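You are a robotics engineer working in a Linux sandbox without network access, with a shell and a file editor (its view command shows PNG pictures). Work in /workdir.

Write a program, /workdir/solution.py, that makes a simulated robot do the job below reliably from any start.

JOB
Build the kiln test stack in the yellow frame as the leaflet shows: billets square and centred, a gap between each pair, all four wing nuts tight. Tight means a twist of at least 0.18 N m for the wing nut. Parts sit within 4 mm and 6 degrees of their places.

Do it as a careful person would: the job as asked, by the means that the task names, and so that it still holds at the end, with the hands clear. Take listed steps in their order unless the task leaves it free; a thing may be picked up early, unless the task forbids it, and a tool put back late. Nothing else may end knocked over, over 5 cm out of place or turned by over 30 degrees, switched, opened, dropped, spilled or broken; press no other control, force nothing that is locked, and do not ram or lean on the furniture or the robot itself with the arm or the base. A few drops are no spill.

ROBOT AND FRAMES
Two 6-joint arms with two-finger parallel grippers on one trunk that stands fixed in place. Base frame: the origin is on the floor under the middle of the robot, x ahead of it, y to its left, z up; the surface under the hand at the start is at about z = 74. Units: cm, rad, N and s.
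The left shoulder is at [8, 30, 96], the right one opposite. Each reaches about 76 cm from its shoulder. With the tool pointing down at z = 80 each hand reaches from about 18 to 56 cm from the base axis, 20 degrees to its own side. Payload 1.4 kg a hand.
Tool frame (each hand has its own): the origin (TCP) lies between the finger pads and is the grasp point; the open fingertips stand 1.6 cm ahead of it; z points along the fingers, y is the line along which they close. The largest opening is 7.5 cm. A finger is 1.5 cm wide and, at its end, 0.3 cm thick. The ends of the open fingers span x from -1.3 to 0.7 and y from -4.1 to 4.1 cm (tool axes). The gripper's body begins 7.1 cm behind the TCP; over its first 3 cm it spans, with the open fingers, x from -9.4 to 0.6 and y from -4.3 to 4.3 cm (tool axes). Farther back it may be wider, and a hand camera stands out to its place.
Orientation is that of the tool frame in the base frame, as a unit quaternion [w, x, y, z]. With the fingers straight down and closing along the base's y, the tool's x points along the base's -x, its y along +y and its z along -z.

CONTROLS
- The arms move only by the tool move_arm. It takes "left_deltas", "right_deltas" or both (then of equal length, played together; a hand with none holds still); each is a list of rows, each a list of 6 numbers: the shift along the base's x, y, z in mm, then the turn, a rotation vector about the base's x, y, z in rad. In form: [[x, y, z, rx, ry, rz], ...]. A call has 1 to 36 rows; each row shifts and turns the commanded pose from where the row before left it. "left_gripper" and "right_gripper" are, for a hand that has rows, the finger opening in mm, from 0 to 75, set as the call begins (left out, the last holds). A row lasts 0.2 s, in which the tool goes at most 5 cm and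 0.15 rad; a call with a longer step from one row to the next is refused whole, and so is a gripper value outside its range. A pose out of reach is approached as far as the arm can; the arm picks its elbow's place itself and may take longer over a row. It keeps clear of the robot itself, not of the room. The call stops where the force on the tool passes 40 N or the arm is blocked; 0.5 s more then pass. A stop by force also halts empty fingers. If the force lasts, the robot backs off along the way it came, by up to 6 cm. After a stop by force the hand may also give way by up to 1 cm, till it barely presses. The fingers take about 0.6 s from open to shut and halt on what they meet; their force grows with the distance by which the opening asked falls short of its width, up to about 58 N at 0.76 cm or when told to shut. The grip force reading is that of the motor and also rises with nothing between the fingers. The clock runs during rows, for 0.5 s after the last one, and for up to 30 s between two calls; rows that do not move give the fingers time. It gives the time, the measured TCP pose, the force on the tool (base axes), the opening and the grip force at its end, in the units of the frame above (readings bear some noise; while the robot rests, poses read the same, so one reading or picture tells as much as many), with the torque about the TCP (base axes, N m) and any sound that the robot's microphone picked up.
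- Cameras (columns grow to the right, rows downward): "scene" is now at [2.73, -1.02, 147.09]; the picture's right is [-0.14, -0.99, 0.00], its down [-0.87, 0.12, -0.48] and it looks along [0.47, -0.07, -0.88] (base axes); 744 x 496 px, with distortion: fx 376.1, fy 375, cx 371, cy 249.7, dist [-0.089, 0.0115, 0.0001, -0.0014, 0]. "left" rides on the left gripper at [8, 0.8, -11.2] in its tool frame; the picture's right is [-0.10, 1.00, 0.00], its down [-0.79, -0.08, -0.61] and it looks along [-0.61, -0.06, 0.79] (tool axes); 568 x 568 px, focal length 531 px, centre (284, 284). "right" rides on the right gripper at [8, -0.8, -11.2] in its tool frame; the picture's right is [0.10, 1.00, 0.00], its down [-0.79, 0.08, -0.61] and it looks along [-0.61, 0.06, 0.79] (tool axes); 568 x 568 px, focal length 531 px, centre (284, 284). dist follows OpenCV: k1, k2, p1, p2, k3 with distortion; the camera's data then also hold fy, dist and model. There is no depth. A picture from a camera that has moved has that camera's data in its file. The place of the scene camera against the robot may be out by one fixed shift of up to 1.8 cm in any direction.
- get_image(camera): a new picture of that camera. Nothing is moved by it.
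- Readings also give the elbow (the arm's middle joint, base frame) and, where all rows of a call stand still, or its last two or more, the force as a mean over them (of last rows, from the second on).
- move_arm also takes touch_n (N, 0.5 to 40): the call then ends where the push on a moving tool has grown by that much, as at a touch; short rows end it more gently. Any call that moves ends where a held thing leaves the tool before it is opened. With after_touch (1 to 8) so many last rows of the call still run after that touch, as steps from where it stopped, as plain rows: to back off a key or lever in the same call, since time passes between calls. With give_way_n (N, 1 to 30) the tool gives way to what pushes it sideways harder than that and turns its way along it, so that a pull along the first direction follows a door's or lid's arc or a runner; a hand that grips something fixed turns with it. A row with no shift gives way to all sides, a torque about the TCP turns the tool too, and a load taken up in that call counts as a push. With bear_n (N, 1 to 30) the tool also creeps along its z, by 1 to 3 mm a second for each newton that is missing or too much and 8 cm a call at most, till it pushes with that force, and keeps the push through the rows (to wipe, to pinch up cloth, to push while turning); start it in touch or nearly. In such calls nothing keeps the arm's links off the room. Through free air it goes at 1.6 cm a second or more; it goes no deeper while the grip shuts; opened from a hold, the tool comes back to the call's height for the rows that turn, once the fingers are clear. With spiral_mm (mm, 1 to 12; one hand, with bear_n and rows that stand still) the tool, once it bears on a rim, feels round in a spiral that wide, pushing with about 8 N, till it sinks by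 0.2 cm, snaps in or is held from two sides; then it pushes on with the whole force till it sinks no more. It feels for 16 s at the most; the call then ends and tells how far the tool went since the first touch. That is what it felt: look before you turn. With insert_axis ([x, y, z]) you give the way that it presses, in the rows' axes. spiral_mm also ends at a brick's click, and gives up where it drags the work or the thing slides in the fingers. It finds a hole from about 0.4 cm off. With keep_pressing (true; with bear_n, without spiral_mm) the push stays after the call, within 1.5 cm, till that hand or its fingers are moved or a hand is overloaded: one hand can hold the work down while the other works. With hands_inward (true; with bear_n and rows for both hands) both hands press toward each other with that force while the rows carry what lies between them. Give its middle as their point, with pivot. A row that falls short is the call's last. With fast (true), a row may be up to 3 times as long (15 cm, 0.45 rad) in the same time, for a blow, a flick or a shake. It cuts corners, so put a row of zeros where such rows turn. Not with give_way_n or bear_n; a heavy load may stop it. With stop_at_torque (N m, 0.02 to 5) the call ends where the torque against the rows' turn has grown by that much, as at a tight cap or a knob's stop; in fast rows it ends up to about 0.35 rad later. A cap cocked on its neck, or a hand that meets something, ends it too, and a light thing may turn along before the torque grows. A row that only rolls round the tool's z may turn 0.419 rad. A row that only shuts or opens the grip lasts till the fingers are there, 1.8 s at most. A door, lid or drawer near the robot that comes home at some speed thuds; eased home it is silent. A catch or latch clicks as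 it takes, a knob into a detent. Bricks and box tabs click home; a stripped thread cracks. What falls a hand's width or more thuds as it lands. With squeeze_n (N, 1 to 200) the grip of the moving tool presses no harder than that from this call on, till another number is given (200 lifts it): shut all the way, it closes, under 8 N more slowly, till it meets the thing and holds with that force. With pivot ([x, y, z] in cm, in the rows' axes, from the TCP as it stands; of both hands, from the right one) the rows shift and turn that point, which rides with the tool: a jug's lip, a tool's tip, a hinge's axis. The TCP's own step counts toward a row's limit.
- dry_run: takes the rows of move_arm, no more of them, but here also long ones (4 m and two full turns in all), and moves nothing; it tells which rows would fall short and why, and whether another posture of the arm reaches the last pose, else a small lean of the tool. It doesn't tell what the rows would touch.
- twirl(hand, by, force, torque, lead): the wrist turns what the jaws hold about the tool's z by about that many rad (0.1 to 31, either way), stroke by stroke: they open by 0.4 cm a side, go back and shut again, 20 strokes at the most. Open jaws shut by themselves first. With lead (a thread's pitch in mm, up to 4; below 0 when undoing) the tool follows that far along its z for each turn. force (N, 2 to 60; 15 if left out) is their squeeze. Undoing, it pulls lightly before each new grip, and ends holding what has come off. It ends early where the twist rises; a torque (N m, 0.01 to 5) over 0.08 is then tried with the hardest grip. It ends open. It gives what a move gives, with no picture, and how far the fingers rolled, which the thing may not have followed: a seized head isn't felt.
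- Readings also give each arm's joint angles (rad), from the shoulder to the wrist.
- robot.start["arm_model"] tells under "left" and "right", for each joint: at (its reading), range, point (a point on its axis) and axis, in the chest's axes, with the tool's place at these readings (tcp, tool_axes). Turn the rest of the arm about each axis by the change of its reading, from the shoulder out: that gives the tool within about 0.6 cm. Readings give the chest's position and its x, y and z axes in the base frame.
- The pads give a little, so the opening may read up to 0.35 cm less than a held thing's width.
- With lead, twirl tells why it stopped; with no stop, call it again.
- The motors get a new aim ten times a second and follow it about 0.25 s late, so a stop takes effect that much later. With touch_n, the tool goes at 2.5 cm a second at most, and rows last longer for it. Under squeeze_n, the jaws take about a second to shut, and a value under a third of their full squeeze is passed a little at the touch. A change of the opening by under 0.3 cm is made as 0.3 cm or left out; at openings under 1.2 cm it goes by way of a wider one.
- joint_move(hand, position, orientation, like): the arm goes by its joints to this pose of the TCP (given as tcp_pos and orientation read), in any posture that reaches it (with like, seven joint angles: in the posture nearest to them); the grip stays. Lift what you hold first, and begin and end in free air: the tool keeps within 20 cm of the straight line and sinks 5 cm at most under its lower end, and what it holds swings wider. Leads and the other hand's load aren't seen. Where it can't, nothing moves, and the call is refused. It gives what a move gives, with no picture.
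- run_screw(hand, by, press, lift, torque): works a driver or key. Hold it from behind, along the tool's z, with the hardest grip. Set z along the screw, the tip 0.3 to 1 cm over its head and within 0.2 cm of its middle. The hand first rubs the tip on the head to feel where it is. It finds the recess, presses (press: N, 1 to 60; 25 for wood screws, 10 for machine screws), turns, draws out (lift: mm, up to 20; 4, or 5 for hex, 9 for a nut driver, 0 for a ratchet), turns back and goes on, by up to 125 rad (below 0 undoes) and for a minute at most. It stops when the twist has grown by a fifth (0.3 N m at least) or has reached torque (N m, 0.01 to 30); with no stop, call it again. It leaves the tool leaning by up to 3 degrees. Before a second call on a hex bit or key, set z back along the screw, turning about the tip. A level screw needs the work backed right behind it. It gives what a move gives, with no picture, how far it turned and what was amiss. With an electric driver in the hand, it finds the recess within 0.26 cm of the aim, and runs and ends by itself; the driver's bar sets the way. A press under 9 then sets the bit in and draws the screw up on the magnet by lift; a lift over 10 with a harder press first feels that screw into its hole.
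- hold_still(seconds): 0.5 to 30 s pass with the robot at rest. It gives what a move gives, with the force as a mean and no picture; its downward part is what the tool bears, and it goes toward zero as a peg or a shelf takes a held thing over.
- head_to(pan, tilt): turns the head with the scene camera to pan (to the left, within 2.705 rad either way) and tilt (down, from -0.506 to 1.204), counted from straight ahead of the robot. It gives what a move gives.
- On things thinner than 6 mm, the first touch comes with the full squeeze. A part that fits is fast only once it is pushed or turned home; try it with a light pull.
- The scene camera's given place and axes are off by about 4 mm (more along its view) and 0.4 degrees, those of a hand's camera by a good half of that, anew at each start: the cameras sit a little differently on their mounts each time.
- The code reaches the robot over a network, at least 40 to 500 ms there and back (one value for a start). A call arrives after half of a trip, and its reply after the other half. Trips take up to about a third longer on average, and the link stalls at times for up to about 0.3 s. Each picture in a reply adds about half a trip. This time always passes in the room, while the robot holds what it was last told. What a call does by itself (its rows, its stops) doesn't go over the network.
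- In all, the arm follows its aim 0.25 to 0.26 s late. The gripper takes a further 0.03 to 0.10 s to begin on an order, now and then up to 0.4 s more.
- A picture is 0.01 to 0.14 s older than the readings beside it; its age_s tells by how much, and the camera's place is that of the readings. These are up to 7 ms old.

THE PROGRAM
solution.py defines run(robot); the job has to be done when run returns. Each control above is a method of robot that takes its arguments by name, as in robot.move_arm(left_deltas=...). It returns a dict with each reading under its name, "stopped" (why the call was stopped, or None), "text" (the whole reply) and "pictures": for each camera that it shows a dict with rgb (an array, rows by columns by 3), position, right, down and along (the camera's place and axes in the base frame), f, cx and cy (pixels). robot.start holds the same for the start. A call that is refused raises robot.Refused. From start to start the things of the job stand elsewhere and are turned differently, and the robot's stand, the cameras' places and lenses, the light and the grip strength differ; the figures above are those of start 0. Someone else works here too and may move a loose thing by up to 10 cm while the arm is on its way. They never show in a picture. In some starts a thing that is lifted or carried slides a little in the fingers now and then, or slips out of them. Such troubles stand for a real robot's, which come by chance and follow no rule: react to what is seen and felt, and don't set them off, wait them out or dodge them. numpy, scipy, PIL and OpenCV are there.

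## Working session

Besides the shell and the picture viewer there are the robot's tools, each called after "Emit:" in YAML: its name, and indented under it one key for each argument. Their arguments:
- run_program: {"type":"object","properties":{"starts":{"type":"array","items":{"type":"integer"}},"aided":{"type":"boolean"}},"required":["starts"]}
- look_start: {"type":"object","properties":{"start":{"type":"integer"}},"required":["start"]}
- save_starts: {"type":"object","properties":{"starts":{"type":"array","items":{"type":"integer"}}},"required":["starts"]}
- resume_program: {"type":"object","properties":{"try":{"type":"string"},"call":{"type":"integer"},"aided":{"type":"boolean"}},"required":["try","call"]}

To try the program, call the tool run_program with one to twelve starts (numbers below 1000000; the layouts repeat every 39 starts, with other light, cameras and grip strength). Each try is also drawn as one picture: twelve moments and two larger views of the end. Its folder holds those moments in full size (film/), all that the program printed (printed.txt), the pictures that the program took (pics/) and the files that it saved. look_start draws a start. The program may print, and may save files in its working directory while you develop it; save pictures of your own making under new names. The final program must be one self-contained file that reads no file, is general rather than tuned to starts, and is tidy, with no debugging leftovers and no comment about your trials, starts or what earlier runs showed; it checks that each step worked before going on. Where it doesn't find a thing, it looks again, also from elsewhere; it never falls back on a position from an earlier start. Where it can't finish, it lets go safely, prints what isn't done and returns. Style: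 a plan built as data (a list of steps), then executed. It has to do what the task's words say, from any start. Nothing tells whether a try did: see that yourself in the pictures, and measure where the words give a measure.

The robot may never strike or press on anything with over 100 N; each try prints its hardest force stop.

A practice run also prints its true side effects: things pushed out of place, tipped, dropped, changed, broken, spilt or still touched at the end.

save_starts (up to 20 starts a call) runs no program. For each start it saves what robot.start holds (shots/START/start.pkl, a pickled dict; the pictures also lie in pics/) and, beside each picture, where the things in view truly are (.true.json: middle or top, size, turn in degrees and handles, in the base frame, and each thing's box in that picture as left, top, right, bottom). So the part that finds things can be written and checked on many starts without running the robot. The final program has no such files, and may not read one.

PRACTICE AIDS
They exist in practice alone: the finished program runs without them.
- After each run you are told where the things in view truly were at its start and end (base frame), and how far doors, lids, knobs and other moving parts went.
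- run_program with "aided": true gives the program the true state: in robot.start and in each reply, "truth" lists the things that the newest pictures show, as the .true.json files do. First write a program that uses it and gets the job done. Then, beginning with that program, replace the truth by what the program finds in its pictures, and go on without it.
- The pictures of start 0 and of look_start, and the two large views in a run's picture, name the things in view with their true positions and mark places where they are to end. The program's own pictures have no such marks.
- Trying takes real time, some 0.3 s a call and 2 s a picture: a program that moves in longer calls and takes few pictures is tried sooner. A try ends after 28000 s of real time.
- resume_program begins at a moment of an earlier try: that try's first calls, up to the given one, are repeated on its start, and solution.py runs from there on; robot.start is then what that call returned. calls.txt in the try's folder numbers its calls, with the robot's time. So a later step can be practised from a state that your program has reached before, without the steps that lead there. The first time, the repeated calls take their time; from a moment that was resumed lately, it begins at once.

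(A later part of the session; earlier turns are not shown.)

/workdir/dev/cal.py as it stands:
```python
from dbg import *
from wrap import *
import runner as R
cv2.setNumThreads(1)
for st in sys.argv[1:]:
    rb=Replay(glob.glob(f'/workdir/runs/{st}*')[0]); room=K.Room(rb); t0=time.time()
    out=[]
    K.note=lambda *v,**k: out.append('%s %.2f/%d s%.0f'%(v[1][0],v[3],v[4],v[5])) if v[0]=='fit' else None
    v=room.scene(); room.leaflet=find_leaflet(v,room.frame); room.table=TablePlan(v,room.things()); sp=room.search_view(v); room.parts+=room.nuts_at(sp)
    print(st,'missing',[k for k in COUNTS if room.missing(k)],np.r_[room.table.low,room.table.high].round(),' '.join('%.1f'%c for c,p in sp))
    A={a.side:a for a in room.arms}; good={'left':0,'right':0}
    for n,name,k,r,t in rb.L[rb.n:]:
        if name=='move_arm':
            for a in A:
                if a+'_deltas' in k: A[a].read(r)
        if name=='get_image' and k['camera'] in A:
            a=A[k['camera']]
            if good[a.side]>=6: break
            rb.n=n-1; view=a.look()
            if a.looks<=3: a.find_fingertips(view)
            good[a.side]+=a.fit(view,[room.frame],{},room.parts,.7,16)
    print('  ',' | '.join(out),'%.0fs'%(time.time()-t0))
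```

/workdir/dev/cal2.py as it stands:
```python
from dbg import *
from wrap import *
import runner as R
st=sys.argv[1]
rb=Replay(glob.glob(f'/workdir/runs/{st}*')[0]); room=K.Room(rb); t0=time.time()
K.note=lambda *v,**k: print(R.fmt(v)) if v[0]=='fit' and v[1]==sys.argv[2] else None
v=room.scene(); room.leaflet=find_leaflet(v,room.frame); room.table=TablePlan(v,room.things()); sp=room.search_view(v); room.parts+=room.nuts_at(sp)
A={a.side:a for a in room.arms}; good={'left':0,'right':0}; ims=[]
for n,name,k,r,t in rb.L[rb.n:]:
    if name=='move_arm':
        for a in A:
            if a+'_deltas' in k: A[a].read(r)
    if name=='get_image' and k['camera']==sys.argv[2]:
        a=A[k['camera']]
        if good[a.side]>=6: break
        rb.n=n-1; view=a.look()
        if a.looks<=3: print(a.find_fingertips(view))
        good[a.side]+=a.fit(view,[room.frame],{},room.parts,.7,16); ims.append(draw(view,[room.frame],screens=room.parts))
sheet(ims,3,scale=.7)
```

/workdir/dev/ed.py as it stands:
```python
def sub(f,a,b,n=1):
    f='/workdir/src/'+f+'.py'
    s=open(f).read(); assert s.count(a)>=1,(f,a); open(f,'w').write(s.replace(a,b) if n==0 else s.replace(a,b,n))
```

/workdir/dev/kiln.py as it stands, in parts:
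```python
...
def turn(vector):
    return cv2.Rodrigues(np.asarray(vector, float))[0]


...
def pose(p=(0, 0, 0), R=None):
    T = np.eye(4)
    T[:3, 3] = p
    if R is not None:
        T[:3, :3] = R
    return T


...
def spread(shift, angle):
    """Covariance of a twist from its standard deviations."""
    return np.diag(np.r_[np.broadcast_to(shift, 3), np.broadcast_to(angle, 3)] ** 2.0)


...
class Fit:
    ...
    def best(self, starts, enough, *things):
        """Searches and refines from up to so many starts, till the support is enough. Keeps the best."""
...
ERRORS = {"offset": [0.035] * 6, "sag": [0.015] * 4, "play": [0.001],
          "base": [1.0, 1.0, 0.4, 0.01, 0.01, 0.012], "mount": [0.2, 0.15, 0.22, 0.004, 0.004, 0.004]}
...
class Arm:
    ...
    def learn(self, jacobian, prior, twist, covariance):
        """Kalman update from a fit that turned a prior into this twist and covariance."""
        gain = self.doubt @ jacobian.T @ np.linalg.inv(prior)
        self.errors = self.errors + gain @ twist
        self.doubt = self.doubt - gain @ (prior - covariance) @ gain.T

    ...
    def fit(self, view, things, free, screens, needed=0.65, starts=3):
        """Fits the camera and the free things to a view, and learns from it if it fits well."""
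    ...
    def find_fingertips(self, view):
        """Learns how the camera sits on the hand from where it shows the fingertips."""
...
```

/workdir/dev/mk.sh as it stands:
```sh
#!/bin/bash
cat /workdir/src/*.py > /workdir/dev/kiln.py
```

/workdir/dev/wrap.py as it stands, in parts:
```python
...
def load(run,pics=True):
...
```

View /workdir/dev/m.png

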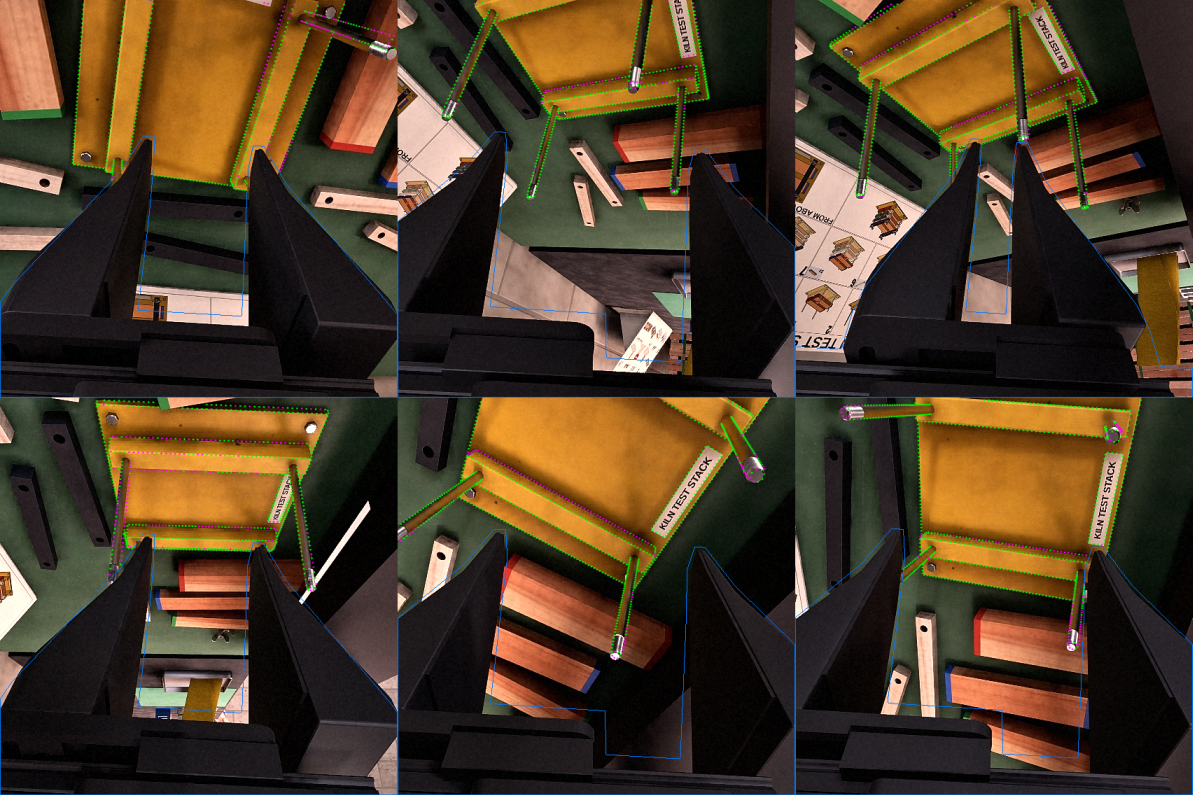

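```bash
cd /workdir/dev; cat > e5.py <<'E'
from ed import sub
sub('d_finding','turn(Y * 0.34)','turn(Y * 0.4)')
sub('d_finding','{leaflet: spread((0.4, 3, 0), (0, 0.04, 0.015))}, [frame], spacing=3).best(8, 0.85)','{leaflet: spread((0.4, 4, 0), (0, 0.02, 0.015))}, [frame], spacing=3).best(8, 0.85)')
sub('e_arm','''        self.errors = np.zeros(23)
        self.doubt = np.diag(np.concatenate(list(ERRORS.values())) ** 2)
''','''        self.reset_calibration()
''')
sub('e_arm','''        self.looks = 0
''','')
sub('e_arm','''        self.looks += 1
''','')
sub('e_arm','''    def camera_jacobian(self, q=None):''','''    def reset_calibration(self):
        self.errors, self.surprise = np.zeros(23), 0.0
        self.doubt = np.diag(np.concatenate(list(ERRORS.values())) ** 2)

    def camera_jacobian(self, q=None):''')
sub('e_arm','needed=0.65, starts=3):','needed=0.65, thorough=False):')
sub('e_arm','''screens).best(starts, 0.8, *free)''','''screens).best(*(14, 0.9) if thorough else (3, 0.8), *free)''')
sub('e_arm','''        self.local = pose()
        self.learn(jacobian''','''        self.local, self.surprise = pose(), surprise
        self.learn(jacobian''')
sub('g_scene','''        for _ in range(2 * count):''','''        for _ in range(3 * count):''')
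sub('g_scene','''            if arm.looks <= 3:
                arm.find_fingertips(view)
            good += arm.fit(view, [self.frame], {}, self.parts, 0.7, 16)
            if good == count:
''','''            if good < 3:
                arm.find_fingertips(view)
            good += arm.fit(view, [self.frame], {}, self.parts, 0.7, good < 3)
            if arm.surprise > 20:
                arm.reset_calibration()
                good = 0
            if good == count:
''')
sub('g_scene','''        """Looks at the frame from the postures that tell most about the arm's errors."""''','''        """Looks at the frame from the postures that tell most about the arm's errors, till enough views agree."""''')
E
python3 e5.py; bash mk.sh; sed -i 's/if a.looks<=3/if good[a.side]<3/; s/room.parts,.7,16)/room.parts,.7,good[a.side]<3)/' cal.py cal2.py;  export OMP_NUM_THREADS=1 OPENBLAS_NUM_THREADS=1; python3 cal.py 031_start41 031_start46 031_start49 031_start57
```

```text
031_start41 missing [] [ 23. -53.  93.  76.] 3.7 3.6 3.1 2.7 2.6 1.6 1.4 1.4
   l 0.87/551 s6 | l 0.88/599 s3 | l 0.92/664 s3 | l 0.95/588 s2 | l 0.94/671 s1 | l 0.89/593 s3 | r 0.86/632 s1 | r 0.87/725 s3 | r 0.84/574 s1 | r 0.82/493 s2 | r 0.82/574 s1 | r 0.83/571 s0 13s
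031_start46 missing [] [ 22. -80.  92.  50.] 6.9 5.8 4.8 4.0 1.7 1.5 1.3 1.2
   l 0.83/674 s3 | l 0.90/673 s8 | l 0.78/561 s2 | l 0.83/511 s1 | l 0.80/557 s0 | l 0.85/610 s6 | r 0.85/693 s5 | r 0.91/564 s3 | r 0.86/557 s2 | r 0.88/533 s2 | r 0.84/543 s1 | r 0.88/533 s1 13s
031_start49 missing [] [ 18. -68.  83.  61.] 7.0 6.0 3.7 2.6 2.0 1.6 1.4 1.3
   l 0.79/599 s4 | l 0.85/656 s7 | l 0.90/562 s3 | l 0.92/406 s2 | l 0.93/668 s1 | l 0.90/563 s4 | r 0.89/404 s3 | r 0.88/551 s4 | r 0.83/623 s1 | r 0.85/545 s2 | r 0.89/596 s3 | r 0.90/652 s2 12s
031_start57 missing [] [ 18. -63.  88.  66.] 5.9 4.0 3.8 3.1 1.8 1.3 1.2 1.1
   l 0.96/443 s2 | l 0.84/643 s1 | l 0.80/605 s3 | l 0.91/654 s7 | l 0.87/626 s1 | l 0.86/637 s1 | r 0.85/656 s1 | r 0.93/701 s3 | r 0.86/583 s5 | r 0.91/566 s3 | r 0.85/655 s4 | r 0.83/599 s2 9s
```

```bash
cd /workdir/runs; for s in 54 42 57; do echo "== $s"; grep -E " (heights|down|TROUBLE|STEP [0-9]+ thread|move (sticker|bar))" 031_start$s/notes.txt | awk '/STEP/{p=1} p' | grep -vE "STEP" | cut -c1-118 | head -34; done
```

```text
== 54
67 move sticker right 1.59 [57.54 -41.23] [2.44 -0.00 1.11] 0.30 3.90
86 heights [-0.49 -0.32] [-0.06 -0.00 -0.41 | -0.5 0.6 -0.2]
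87 down [-0.04 0.06 0.52 | 0.3 -0.2 0.2] [-0.80 0.60 0.90]
100 move sticker right 1.59 [57.99 -47.77] [2.44 -0.00 1.11] 0.30 3.90
123 heights [-1.07 -0.61] [-0.19 -0.12 -0.84 | -1.0 1.6 -0.0]
124 down [0.02 0.15 0.11 | 0.2 -0.2 0.2] [-0.30 0.40 0.50]
142 down [0.13 0.07 0.17 | 0.0 -0.3 0.3] [3.00 0.00 -1.30]
160 down [0.07 -0.03 -0.03 | -0.0 -0.1 -0.0] [0.00 0.80 -1.10]
179 down [0.06 -0.22 0.00 | -0.2 0.0 -0.1] [1.00 0.90 0.80]
204 down [0.26 0.04 0.27 | 0.3 -0.8 -0.0] [-0.40 0.70 -1.10]
222 down [-0.09 -0.16 0.06 | -0.2 0.1 -0.2] [-0.20 0.90 1.50]
237 move sticker left 1.75 [56.61 10.41] [0.49 -0.00 1.05] 0.66 3.90
255 heights [-0.67 -0.60] [-0.16 -0.01 -0.63 | 1.0 0.2 -0.0]
256 down [-0.18 -0.11 0.22 | -0.1 -0.1 -0.2] [1.60 -0.30 0.10]
284 down [-0.15 -0.12 0.02 | 0.0 -0.1 -0.2] [0.70 0.10 3.90]
286 move sticker right 4.85 [38.93 21.95] [0.49 -0.00 1.05] 0.66 3.90
304 heights [-0.79 -0.61] [0.02 -0.03 -0.70 | -0.9 0.6 -0.2]
305 down [-0.14 -0.03 0.14 | 0.1 0.5 -0.1] [-0.50 -0.60 0.20]
327 down [-0.03 0.13 0.03 | -0.1 -0.0 0.2] [1.10 0.70 -0.80]
346 down [0.01 0.04 0.14 | -0.1 0.1 0.0] [0.60 -1.60 -0.90]
362 move bar left 1.13 [54.81 10.56] [-0.49 0.00 0.95] 0.66 3.90
392 heights [-0.08 -0.14] [-0.05 0.12 -0.11 | 1.1 0.2 0.3]
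405 heights [-0.06 0.04] [0.09 0.01 -0.01 | 1.1 -0.4 -0.1]
415 heights [-0.00 0.04] [0.13 -0.19 0.02 | 1.2 -0.1 -0.1]
439 heights [-0.04 0.03] [0.02 -0.14 -0.01 | 1.4 -0.2 0.3]
463 heights [-0.12 0.03] [-0.07 -0.10 -0.05 | 1.3 -0.5 -0.3]
464 TROUBLE thread on a bar the bar's holes don't find the rods
471 move bar left 2.39 [54.56 10.45] [-0.49 0.00 0.95] 0.66 3.90
490 heights [-0.19 -0.52] [-0.13 0.03 -0.35 | 0.6 1.1 0.3]
499 heights [-0.50 -0.74] [-0.09 0.14 -0.62 | 1.5 0.9 0.4]
500 down [-0.10 -0.03 0.15 | 0.1 -0.1 -0.0] [-0.20 0.00 -1.70]
529 down [-0.26 -0.21 0.02 | 0.4 0.1 -0.5] [-2.20 1.70 -0.70]
531 move bar right 3.66 [54.81 10.05] [0.49 -0.00 0.95] 0.66 3.90
548 heights [-0.83 -0.47] [-0.01 -0.03 -0.65 | -0.5 1.3 -0.0]
== 42
72 move sticker left 1.59 [57.37 24.31] [2.44 -0.00 1.11] 0.30 3.90
83 TROUBLE thread on a sticker the sticker slipped out of the fingers
87 move sticker right 2.65 [63.17 -38.14] [-2.53 0.00 1.11] 0.42 3.90
113 heights [-0.47 -0.79] [-0.02 0.02 -0.63 | -0.7 1.1 0.4]
114 down [-0.13 0.01 0.25 | 0.0 -0.6 0.0] [0.90 -0.10 0.50]
117 move sticker right 9.71 [48.18 -17.11] [-0.33 0.00 1.61] 0.42 2.90
141 heights [-0.61 -0.05] [0.07 0.18 -0.33 | -0.7 -1.9 0.4]
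150 heights [-0.75 -1.03] [-0.20 -0.04 -0.89 | -0.9 1.0 -0.2]
151 down [-0.13 -0.05 0.29 | -0.2 0.1 0.2] [-0.40 0.90 0.30]
170 down [0.12 0.14 0.17 | 0.1 -0.6 0.1] [3.30 1.40 -1.70]
194 down [0.08 -0.05 0.10 | -0.2 -0.4 -0.4] [1.80 -1.90 -1.20]
214 down [0.09 0.05 0.18 | -0.0 -0.5 -0.1] [0.20 -0.70 0.00]
216 move sticker left 0.63 [55.63 31.49] [0.49 -0.00 1.05] 0.66 3.90
234 heights [-0.10 -0.12] [0.12 -0.04 -0.11 | 0.7 -0.1 0.1]
245 heights [-0.77 -0.54] [-0.10 0.17 -0.65 | 1.6 0.8 0.3]
246 down [-0.06 -0.02 0.32 | 0.1 0.2 0.1] [-0.70 -0.50 -0.30]
264 move sticker left 3.79 [57.43 19.95] [5.99 -0.00 1.05] 0.66 3.90
266 TROUBLE thread on a sticker the sticker isn't where it was
271 move sticker left 4.30 [57.42 19.95] [4.89 -0.00 1.05] 0.66 3.90
276 TROUBLE thread on a sticker the fingers missed the sticker
281 move sticker left 5.00 [57.02 19.84] [5.99 -0.00 1.05] 0.66 3.90
283 TROUBLE thread on a sticker the sticker isn't where it was
288 move sticker left 6.23 [57.00 19.83] [4.89 -0.00 1.05] 0.66 3.90
290 TROUBLE thread on a sticker the sticker isn't where it was
295 move sticker left 7.03 [57.05 19.84] [4.89 -0.00 1.55] 0.66 3.90
302 TROUBLE thread on a sticker the fingers missed the sticker
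307 move sticker left 7.45 [56.90 19.69] [4.89 -0.00 1.05] 0.66 3.90
309 TROUBLE thread on a sticker the sticker isn't where it was
314 move sticker left 7.02 [56.90 19.69] [4.89 -0.00 1.55] 0.66 3.90
316 TROUBLE thread on a sticker the sticker isn't where it was
== 57
135 move sticker left 1.59 [47.76 26.31] [-2.44 0.00 1.11] 0.30 3.90
149 heights [-0.54 -1.00] [-0.14 0.05 -0.77 | 0.1 1.6 -0.4]
150 down [-0.14 -0.03 0.09 | -0.1 0.0 0.1] [0.20 -0.10 1.00]
153 move sticker left 1.14 [57.77 50.35] [-2.44 0.00 1.11] 0.30 3.90
175 heights [-0.68 -0.70] [-0.18 0.02 -0.69 | 1.0 0.1 0.1]
176 down [-0.17 0.08 0.20 | 0.3 -0.1 -0.1] [0.10 -0.70 0.00]
189 TROUBLE lay a green billet the green slipped out of the fingers
199 TROUBLE lay a green billet the green slipped out of the fingers
219 down [0.15 0.02 0.19 | 0.1 -0.5 -0.1] [1.90 3.20 -0.30]
239 down [-0.17 0.06 0.04 | 0.1 -0.0 -0.2] [-1.00 1.00 0.20]
245 move sticker right 1.13 [49.18 -28.62] [-0.49 0.00 1.05] 0.66 3.90
268 heights [-0.75 -0.69] [-0.07 0.05 -0.72 | -1.3 -0.2 0.3]
269 down [-0.16 0.09 0.30 | 0.1 -0.1 0.0] [0.30 1.40 0.00]
281 move sticker right 1.13 [52.57 -32.58] [-0.49 0.00 1.05] 0.66 3.90
297 heights [-0.90 -1.35] [-0.16 -0.13 -1.12 | -1.7 1.5 0.4]
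298 down [-0.06 -0.05 -0.02 | -0.0 -0.0 -0.0] [-0.50 -0.30 0.30]
316 down [0.02 0.01 0.12 | -0.2 0.1 0.1] [1.50 1.40 -0.90]
339 down [0.17 -0.33 0.19 | -0.6 -0.3 -0.0] [1.40 -1.20 -0.20]
355 down [0.04 -0.02 0.07 | -0.2 0.1 0.3] [1.10 -1.40 -0.70]
361 move bar left 1.13 [55.52 26.59] [-0.49 0.00 0.95] 0.66 3.90
383 heights [-0.84 -0.98] [0.02 0.06 -0.91 | 1.9 0.5 0.3]
384 down [-0.08 -0.06 0.07 | 0.5 0.2 -0.1] [-0.10 0.00 1.10]
387 move bar right 1.13 [54.55 -2.77] [-0.49 0.00 0.95] 0.66 3.90
408 heights [-0.72 -0.84] [0.03 -0.06 -0.78 | -2.0 0.4 -0.2]
409 down [-0.16 0.02 0.02 | -0.2 -0.1 0.1] [0.30 -0.20 -0.70]
425 set down [0.10 0.08 -0.13 | 0.0 0.1 -0.1] [0.20 0.30 2.10]
433 TROUBLE set on a wing nut the fingers met something
454 set down [-0.09 0.15 0.10 | 0.5 -0.0 0.3] [-1.40 0.10 2.20]
561 TROUBLE set on a wing nut the wing nut can't be taken as it lies
568 TROUBLE set on a wing nut what looked like a wing nut is none
711 TROUBLE run down a wing nut the hand was stopped on the wing nut
749 TROUBLE set on a wing nut the nut slipped out of the fingers
753 TROUBLE set on a wing nut what looked like a wing nut is none
760 TROUBLE set on a wing nut what looked like a wing nut is none
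```

```bash
cd /workdir/runs; grep -n "sticks" 031_*/notes.txt; awk '$1>=531 && $1<=556' 031_start54/notes.txt | grep -vE " (fit|settle) " | cut -c1-150 | head -20; cd ../dev; python3 - <<'E'
from wrap import *
st,L=load('031_start54')
for n,name,k,r,t in L[545:552]: print(n,name,len(k.get('right_deltas',[])),r.get('right_tcp_pos'),r.get('right_force'),r.get('right_ft_torque'),r.get('stopped'))
E
```

```text
031_start54/notes.txt:465:549 TROUBLE thread on a bar the bar sticks on the rods
531 move bar right 3.66 [54.81 10.05] [0.49 -0.00 0.95] 0.66 3.90
535 found bar True [54.72 9.98 74.90] -155.43 <128>
538 closed 2.16 [-1.80 -2.00 1.50]
540 held bar (0.92 184) [-0.18 -0.02 0.04 | -0.0 -0.3 -0.0] <129>
542 held bar (0.92 183) [0.01 0.00 -0.01 | -0.2 -0.0 -0.0] <130>
546 held bar (0.94 187) [-0.00 -0.00 0.00 | -0.1 0.0 -0.0] <131>
547 dipped [-0.01 -0.02 -0.65 | -0.4 1.3 0.0] [-1.20 0.90 -0.80]
548 held bar (0.92 184) [-0.00 -0.00 0.00 | -0.1 -0.0 -0.0] <132>
548 heights [-0.83 -0.47] [-0.01 -0.03 -0.65 | -0.5 1.3 -0.0]
549 down [0.16 0.03 1.36 | 0.2 -0.8 0.1] [-5.10 0.50 9.10]
549 TROUBLE thread on a bar the bar sticks on the rods
546 get_image 0 None None None None
547 move_arm 10 [47.6, -21.75, 92.61] [-1.2, 0.9, -0.8] [0.01, 0.01, 0.0] None
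548 get_image 0 None None None None
549 move_arm 6 [47.7, -21.72, 91.37] [-5.1, 0.5, 9.1] [-0.08, 0.11, -0.07] None
550 move_arm 8 [47.7, -21.8, 94.05] [0.5, 1.3, -2.4] [0.04, -0.05, 0.05] None
551 move_arm 24 [54.53, 10.05, 80.8] [-3.3, -3.3, -0.6] [0.0, -0.02, 0.0] None
552 move_arm 10 [54.58, 11.31, 77.47] [-0.5, -1.0, -0.5] [-0.04, 0.02, 0.03] None
```

```bash
cd /workdir/runs; awk '$1>=409 && $1<=800' 031_start57/notes.txt | grep -vE " (fit|settle|held|scene) " | cut -c1-160 | awk '!/turned/ || (NR%1==0 && $1>=690 && $1<=712)' | head -70
```

```text
409 down [-0.16 0.02 0.02 | -0.2 -0.1 0.1] [0.30 -0.20 -0.70]
412 found bar True [38.00 -5.55 87.90] 0.53 <104>
412 placed bar [-0.05 0.02] 0.23
412 CHECKPOINT 15 call 412 t 737.20
412 STEP 16 set on a wing nut
415 nut 0.47 [24.36 45.90 74.86] -114.26 False <105>
415 nut 0.21 [23.79 44.53 74.85] 41.05 False <106>
415 nut move left 2.53 [24.36 45.90 74.86] False -1.57 [24.26 47.16 74.86] 1.57
417 found nut True [24.43 45.89 74.86] -113.56 <107>
420 closed 3.88 [0.40 -0.60 2.00]
425 set down [0.10 0.08 -0.13 | 0.0 0.1 -0.1] [0.20 0.30 2.10]
428 found nut True [24.63 47.15 74.86] 1.12 <110>
428 nut move left 3.64 [24.63 47.15 74.86] False 1.12 [25.71 46.51 74.20] 0.24
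431 found nut True [24.55 47.01 74.86] 2.15 <111>
433 TROUBLE set on a wing nut the fingers met something
439 survey ((nut [24.70 45.70] 0) (nut [66.70 -12.60] 0) (nut [24.00 -44.10] 0) (nut [45.30 -43.90] 0)) <112>
441 nut 0.42 [24.75 47.15 74.93] 2.14 False <113>
441 nut 0.17 [24.70 44.75 73.92] 9.64 True <114>
441 nut move left 4.80 [24.78 47.16 74.86] False 1.12 [28.58 60.12 74.21] 0.24
443 found nut True [24.58 47.05 74.86] 2.68 <115>
448 closed 3.88 [-0.40 -1.80 8.60]
454 set down [-0.09 0.15 0.10 | 0.5 -0.0 0.3] [-1.40 0.10 2.20]
457 found nut True [28.53 60.18 74.00] -137.77 <118>
457 nut move left 1.49 [28.53 60.18 74.00] True 0.30 [46.17 8.47 90.30] 0.00
459 found nut True [28.70 60.16 74.00] -135.52 <119>
462 closed 3.88 [0.20 0.20 0.60]
476 dipped [0.01 -0.02 -0.18 | -0.2 1.1 -0.4] [-0.30 -0.30 3.40]
481 CHECKPOINT 16 call 481 t 872.30
481 STEP 17 run down a wing nut
481 wrench left 4.24 0.30 -76.95 90.00
483 on rod True 0.46 [0.04 0.08 0.70] 40.42 expected 0.70 41.07 <124>
556 on rod True 0.55 [0.02 0.01 -0.02] 143.83 expected 0.04 121.39 <125>
556 CHECKPOINT 17 call 556 t 1059.40
556 STEP 18 set on a wing nut
559 nut 0.18 [67.01 -11.91 73.81] -3.61 True <126>
559 nut 0.18 [67.04 -11.86 73.77] -3.65 True <127>
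561 nut 0.39 [67.12 -13.36 74.87] -166.25 False <128>
561 nut 0.29 [69.81 -11.66 74.71] -163.96 False <129>
561 TROUBLE set on a wing nut the wing nut can't be taken as it lies
566 survey ((nut [24.00 -44.10] 0) (nut [66.30 -12.10] 0) (nut [45.20 -43.80] 0)) <130>
568 nut 0.17 [66.98 -12.06 73.98] 52.50 True <131>
568 nut 0.16 [67.00 -12.01 73.95] 53.43 True <132>
568 TROUBLE set on a wing nut what looked like a wing nut is none
573 survey ((nut [45.30 -43.80] 0) (nut [24.00 -44.10] 0) (nut [47.10 45.90] 0)) <133>
575 nut 0.54 [46.96 46.50 73.88] 141.28 True <134>
575 nut 0.21 [47.01 45.73 74.83] -19.31 False <135>
575 nut move left 1.26 [46.91 46.52 74.00] True -0.00 [29.77 8.38 90.30] 0.00
577 found nut True [46.82 46.56 74.00] 141.29 <136>
580 closed 3.88 [1.00 -0.60 2.20]
591 dipped [0.01 0.19 -0.96 | 0.8 0.8 -0.0] [-0.60 0.70 2.20]
595 CHECKPOINT 18 call 595 t 1146.50
595 STEP 19 run down a wing nut
595 wrench left 0.00 0 -136.05 180.00
597 on rod True 0.47 [0.02 0.03 0.65] 110.88 expected 0.70 111.05 <142>
626 on rod True 0.40 [-0.00 0.06 0.08] 27.44 expected 0.04 8.56 <143>
626 CHECKPOINT 19 call 626 t 1293.00
626 STEP 20 set on a wing nut
629 nut 0.59 [45.32 -44.13 73.95] 6.54 True <144>
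629 nut 0.14 [44.18 -45.34 74.04] 50.02 True <145>
629 nut move right 0.72 [45.30 -44.12 74.00] True 0.30 [46.25 -5.53 90.30] 0.00
631 found nut True [45.29 -44.27 74.00] 6.70 <146>
634 closed 3.88 [0.60 0.30 0.10]
652 dipped [-0.14 -0.07 -0.18 | 0.2 0.6 0.0] [-0.90 -1.60 3.80]
657 CHECKPOINT 20 call 657 t 1353.90
657 STEP 21 run down a wing nut
657 wrench right 4.20 0.30 -17.45 90.00
659 on rod True 0.46 [0.05 -0.06 0.68] 121.85 expected 0.70 121.99 <152>
690 turned 89.59 [-0.04 -0.07 -0.05 | -0.1 0.6 0.3] 1.57 [-0.60 0.00 1.30] M 0.07 h 0.43 1436.50 
693 turned 90.43 [-0.07 -0.09 0.01 | -0.2 0.5 -0.0] 3.88 [-3.50 -2.30 0.30] M 0.03 h 0.40 1445.10 
696 turned 90.02 [-0.09 -0.11 0.10 | -0.1 0.5 0.1] 1.57 [-3.00 -3.20 -0.50] M 0.05 h 0.37 1453.70 
```

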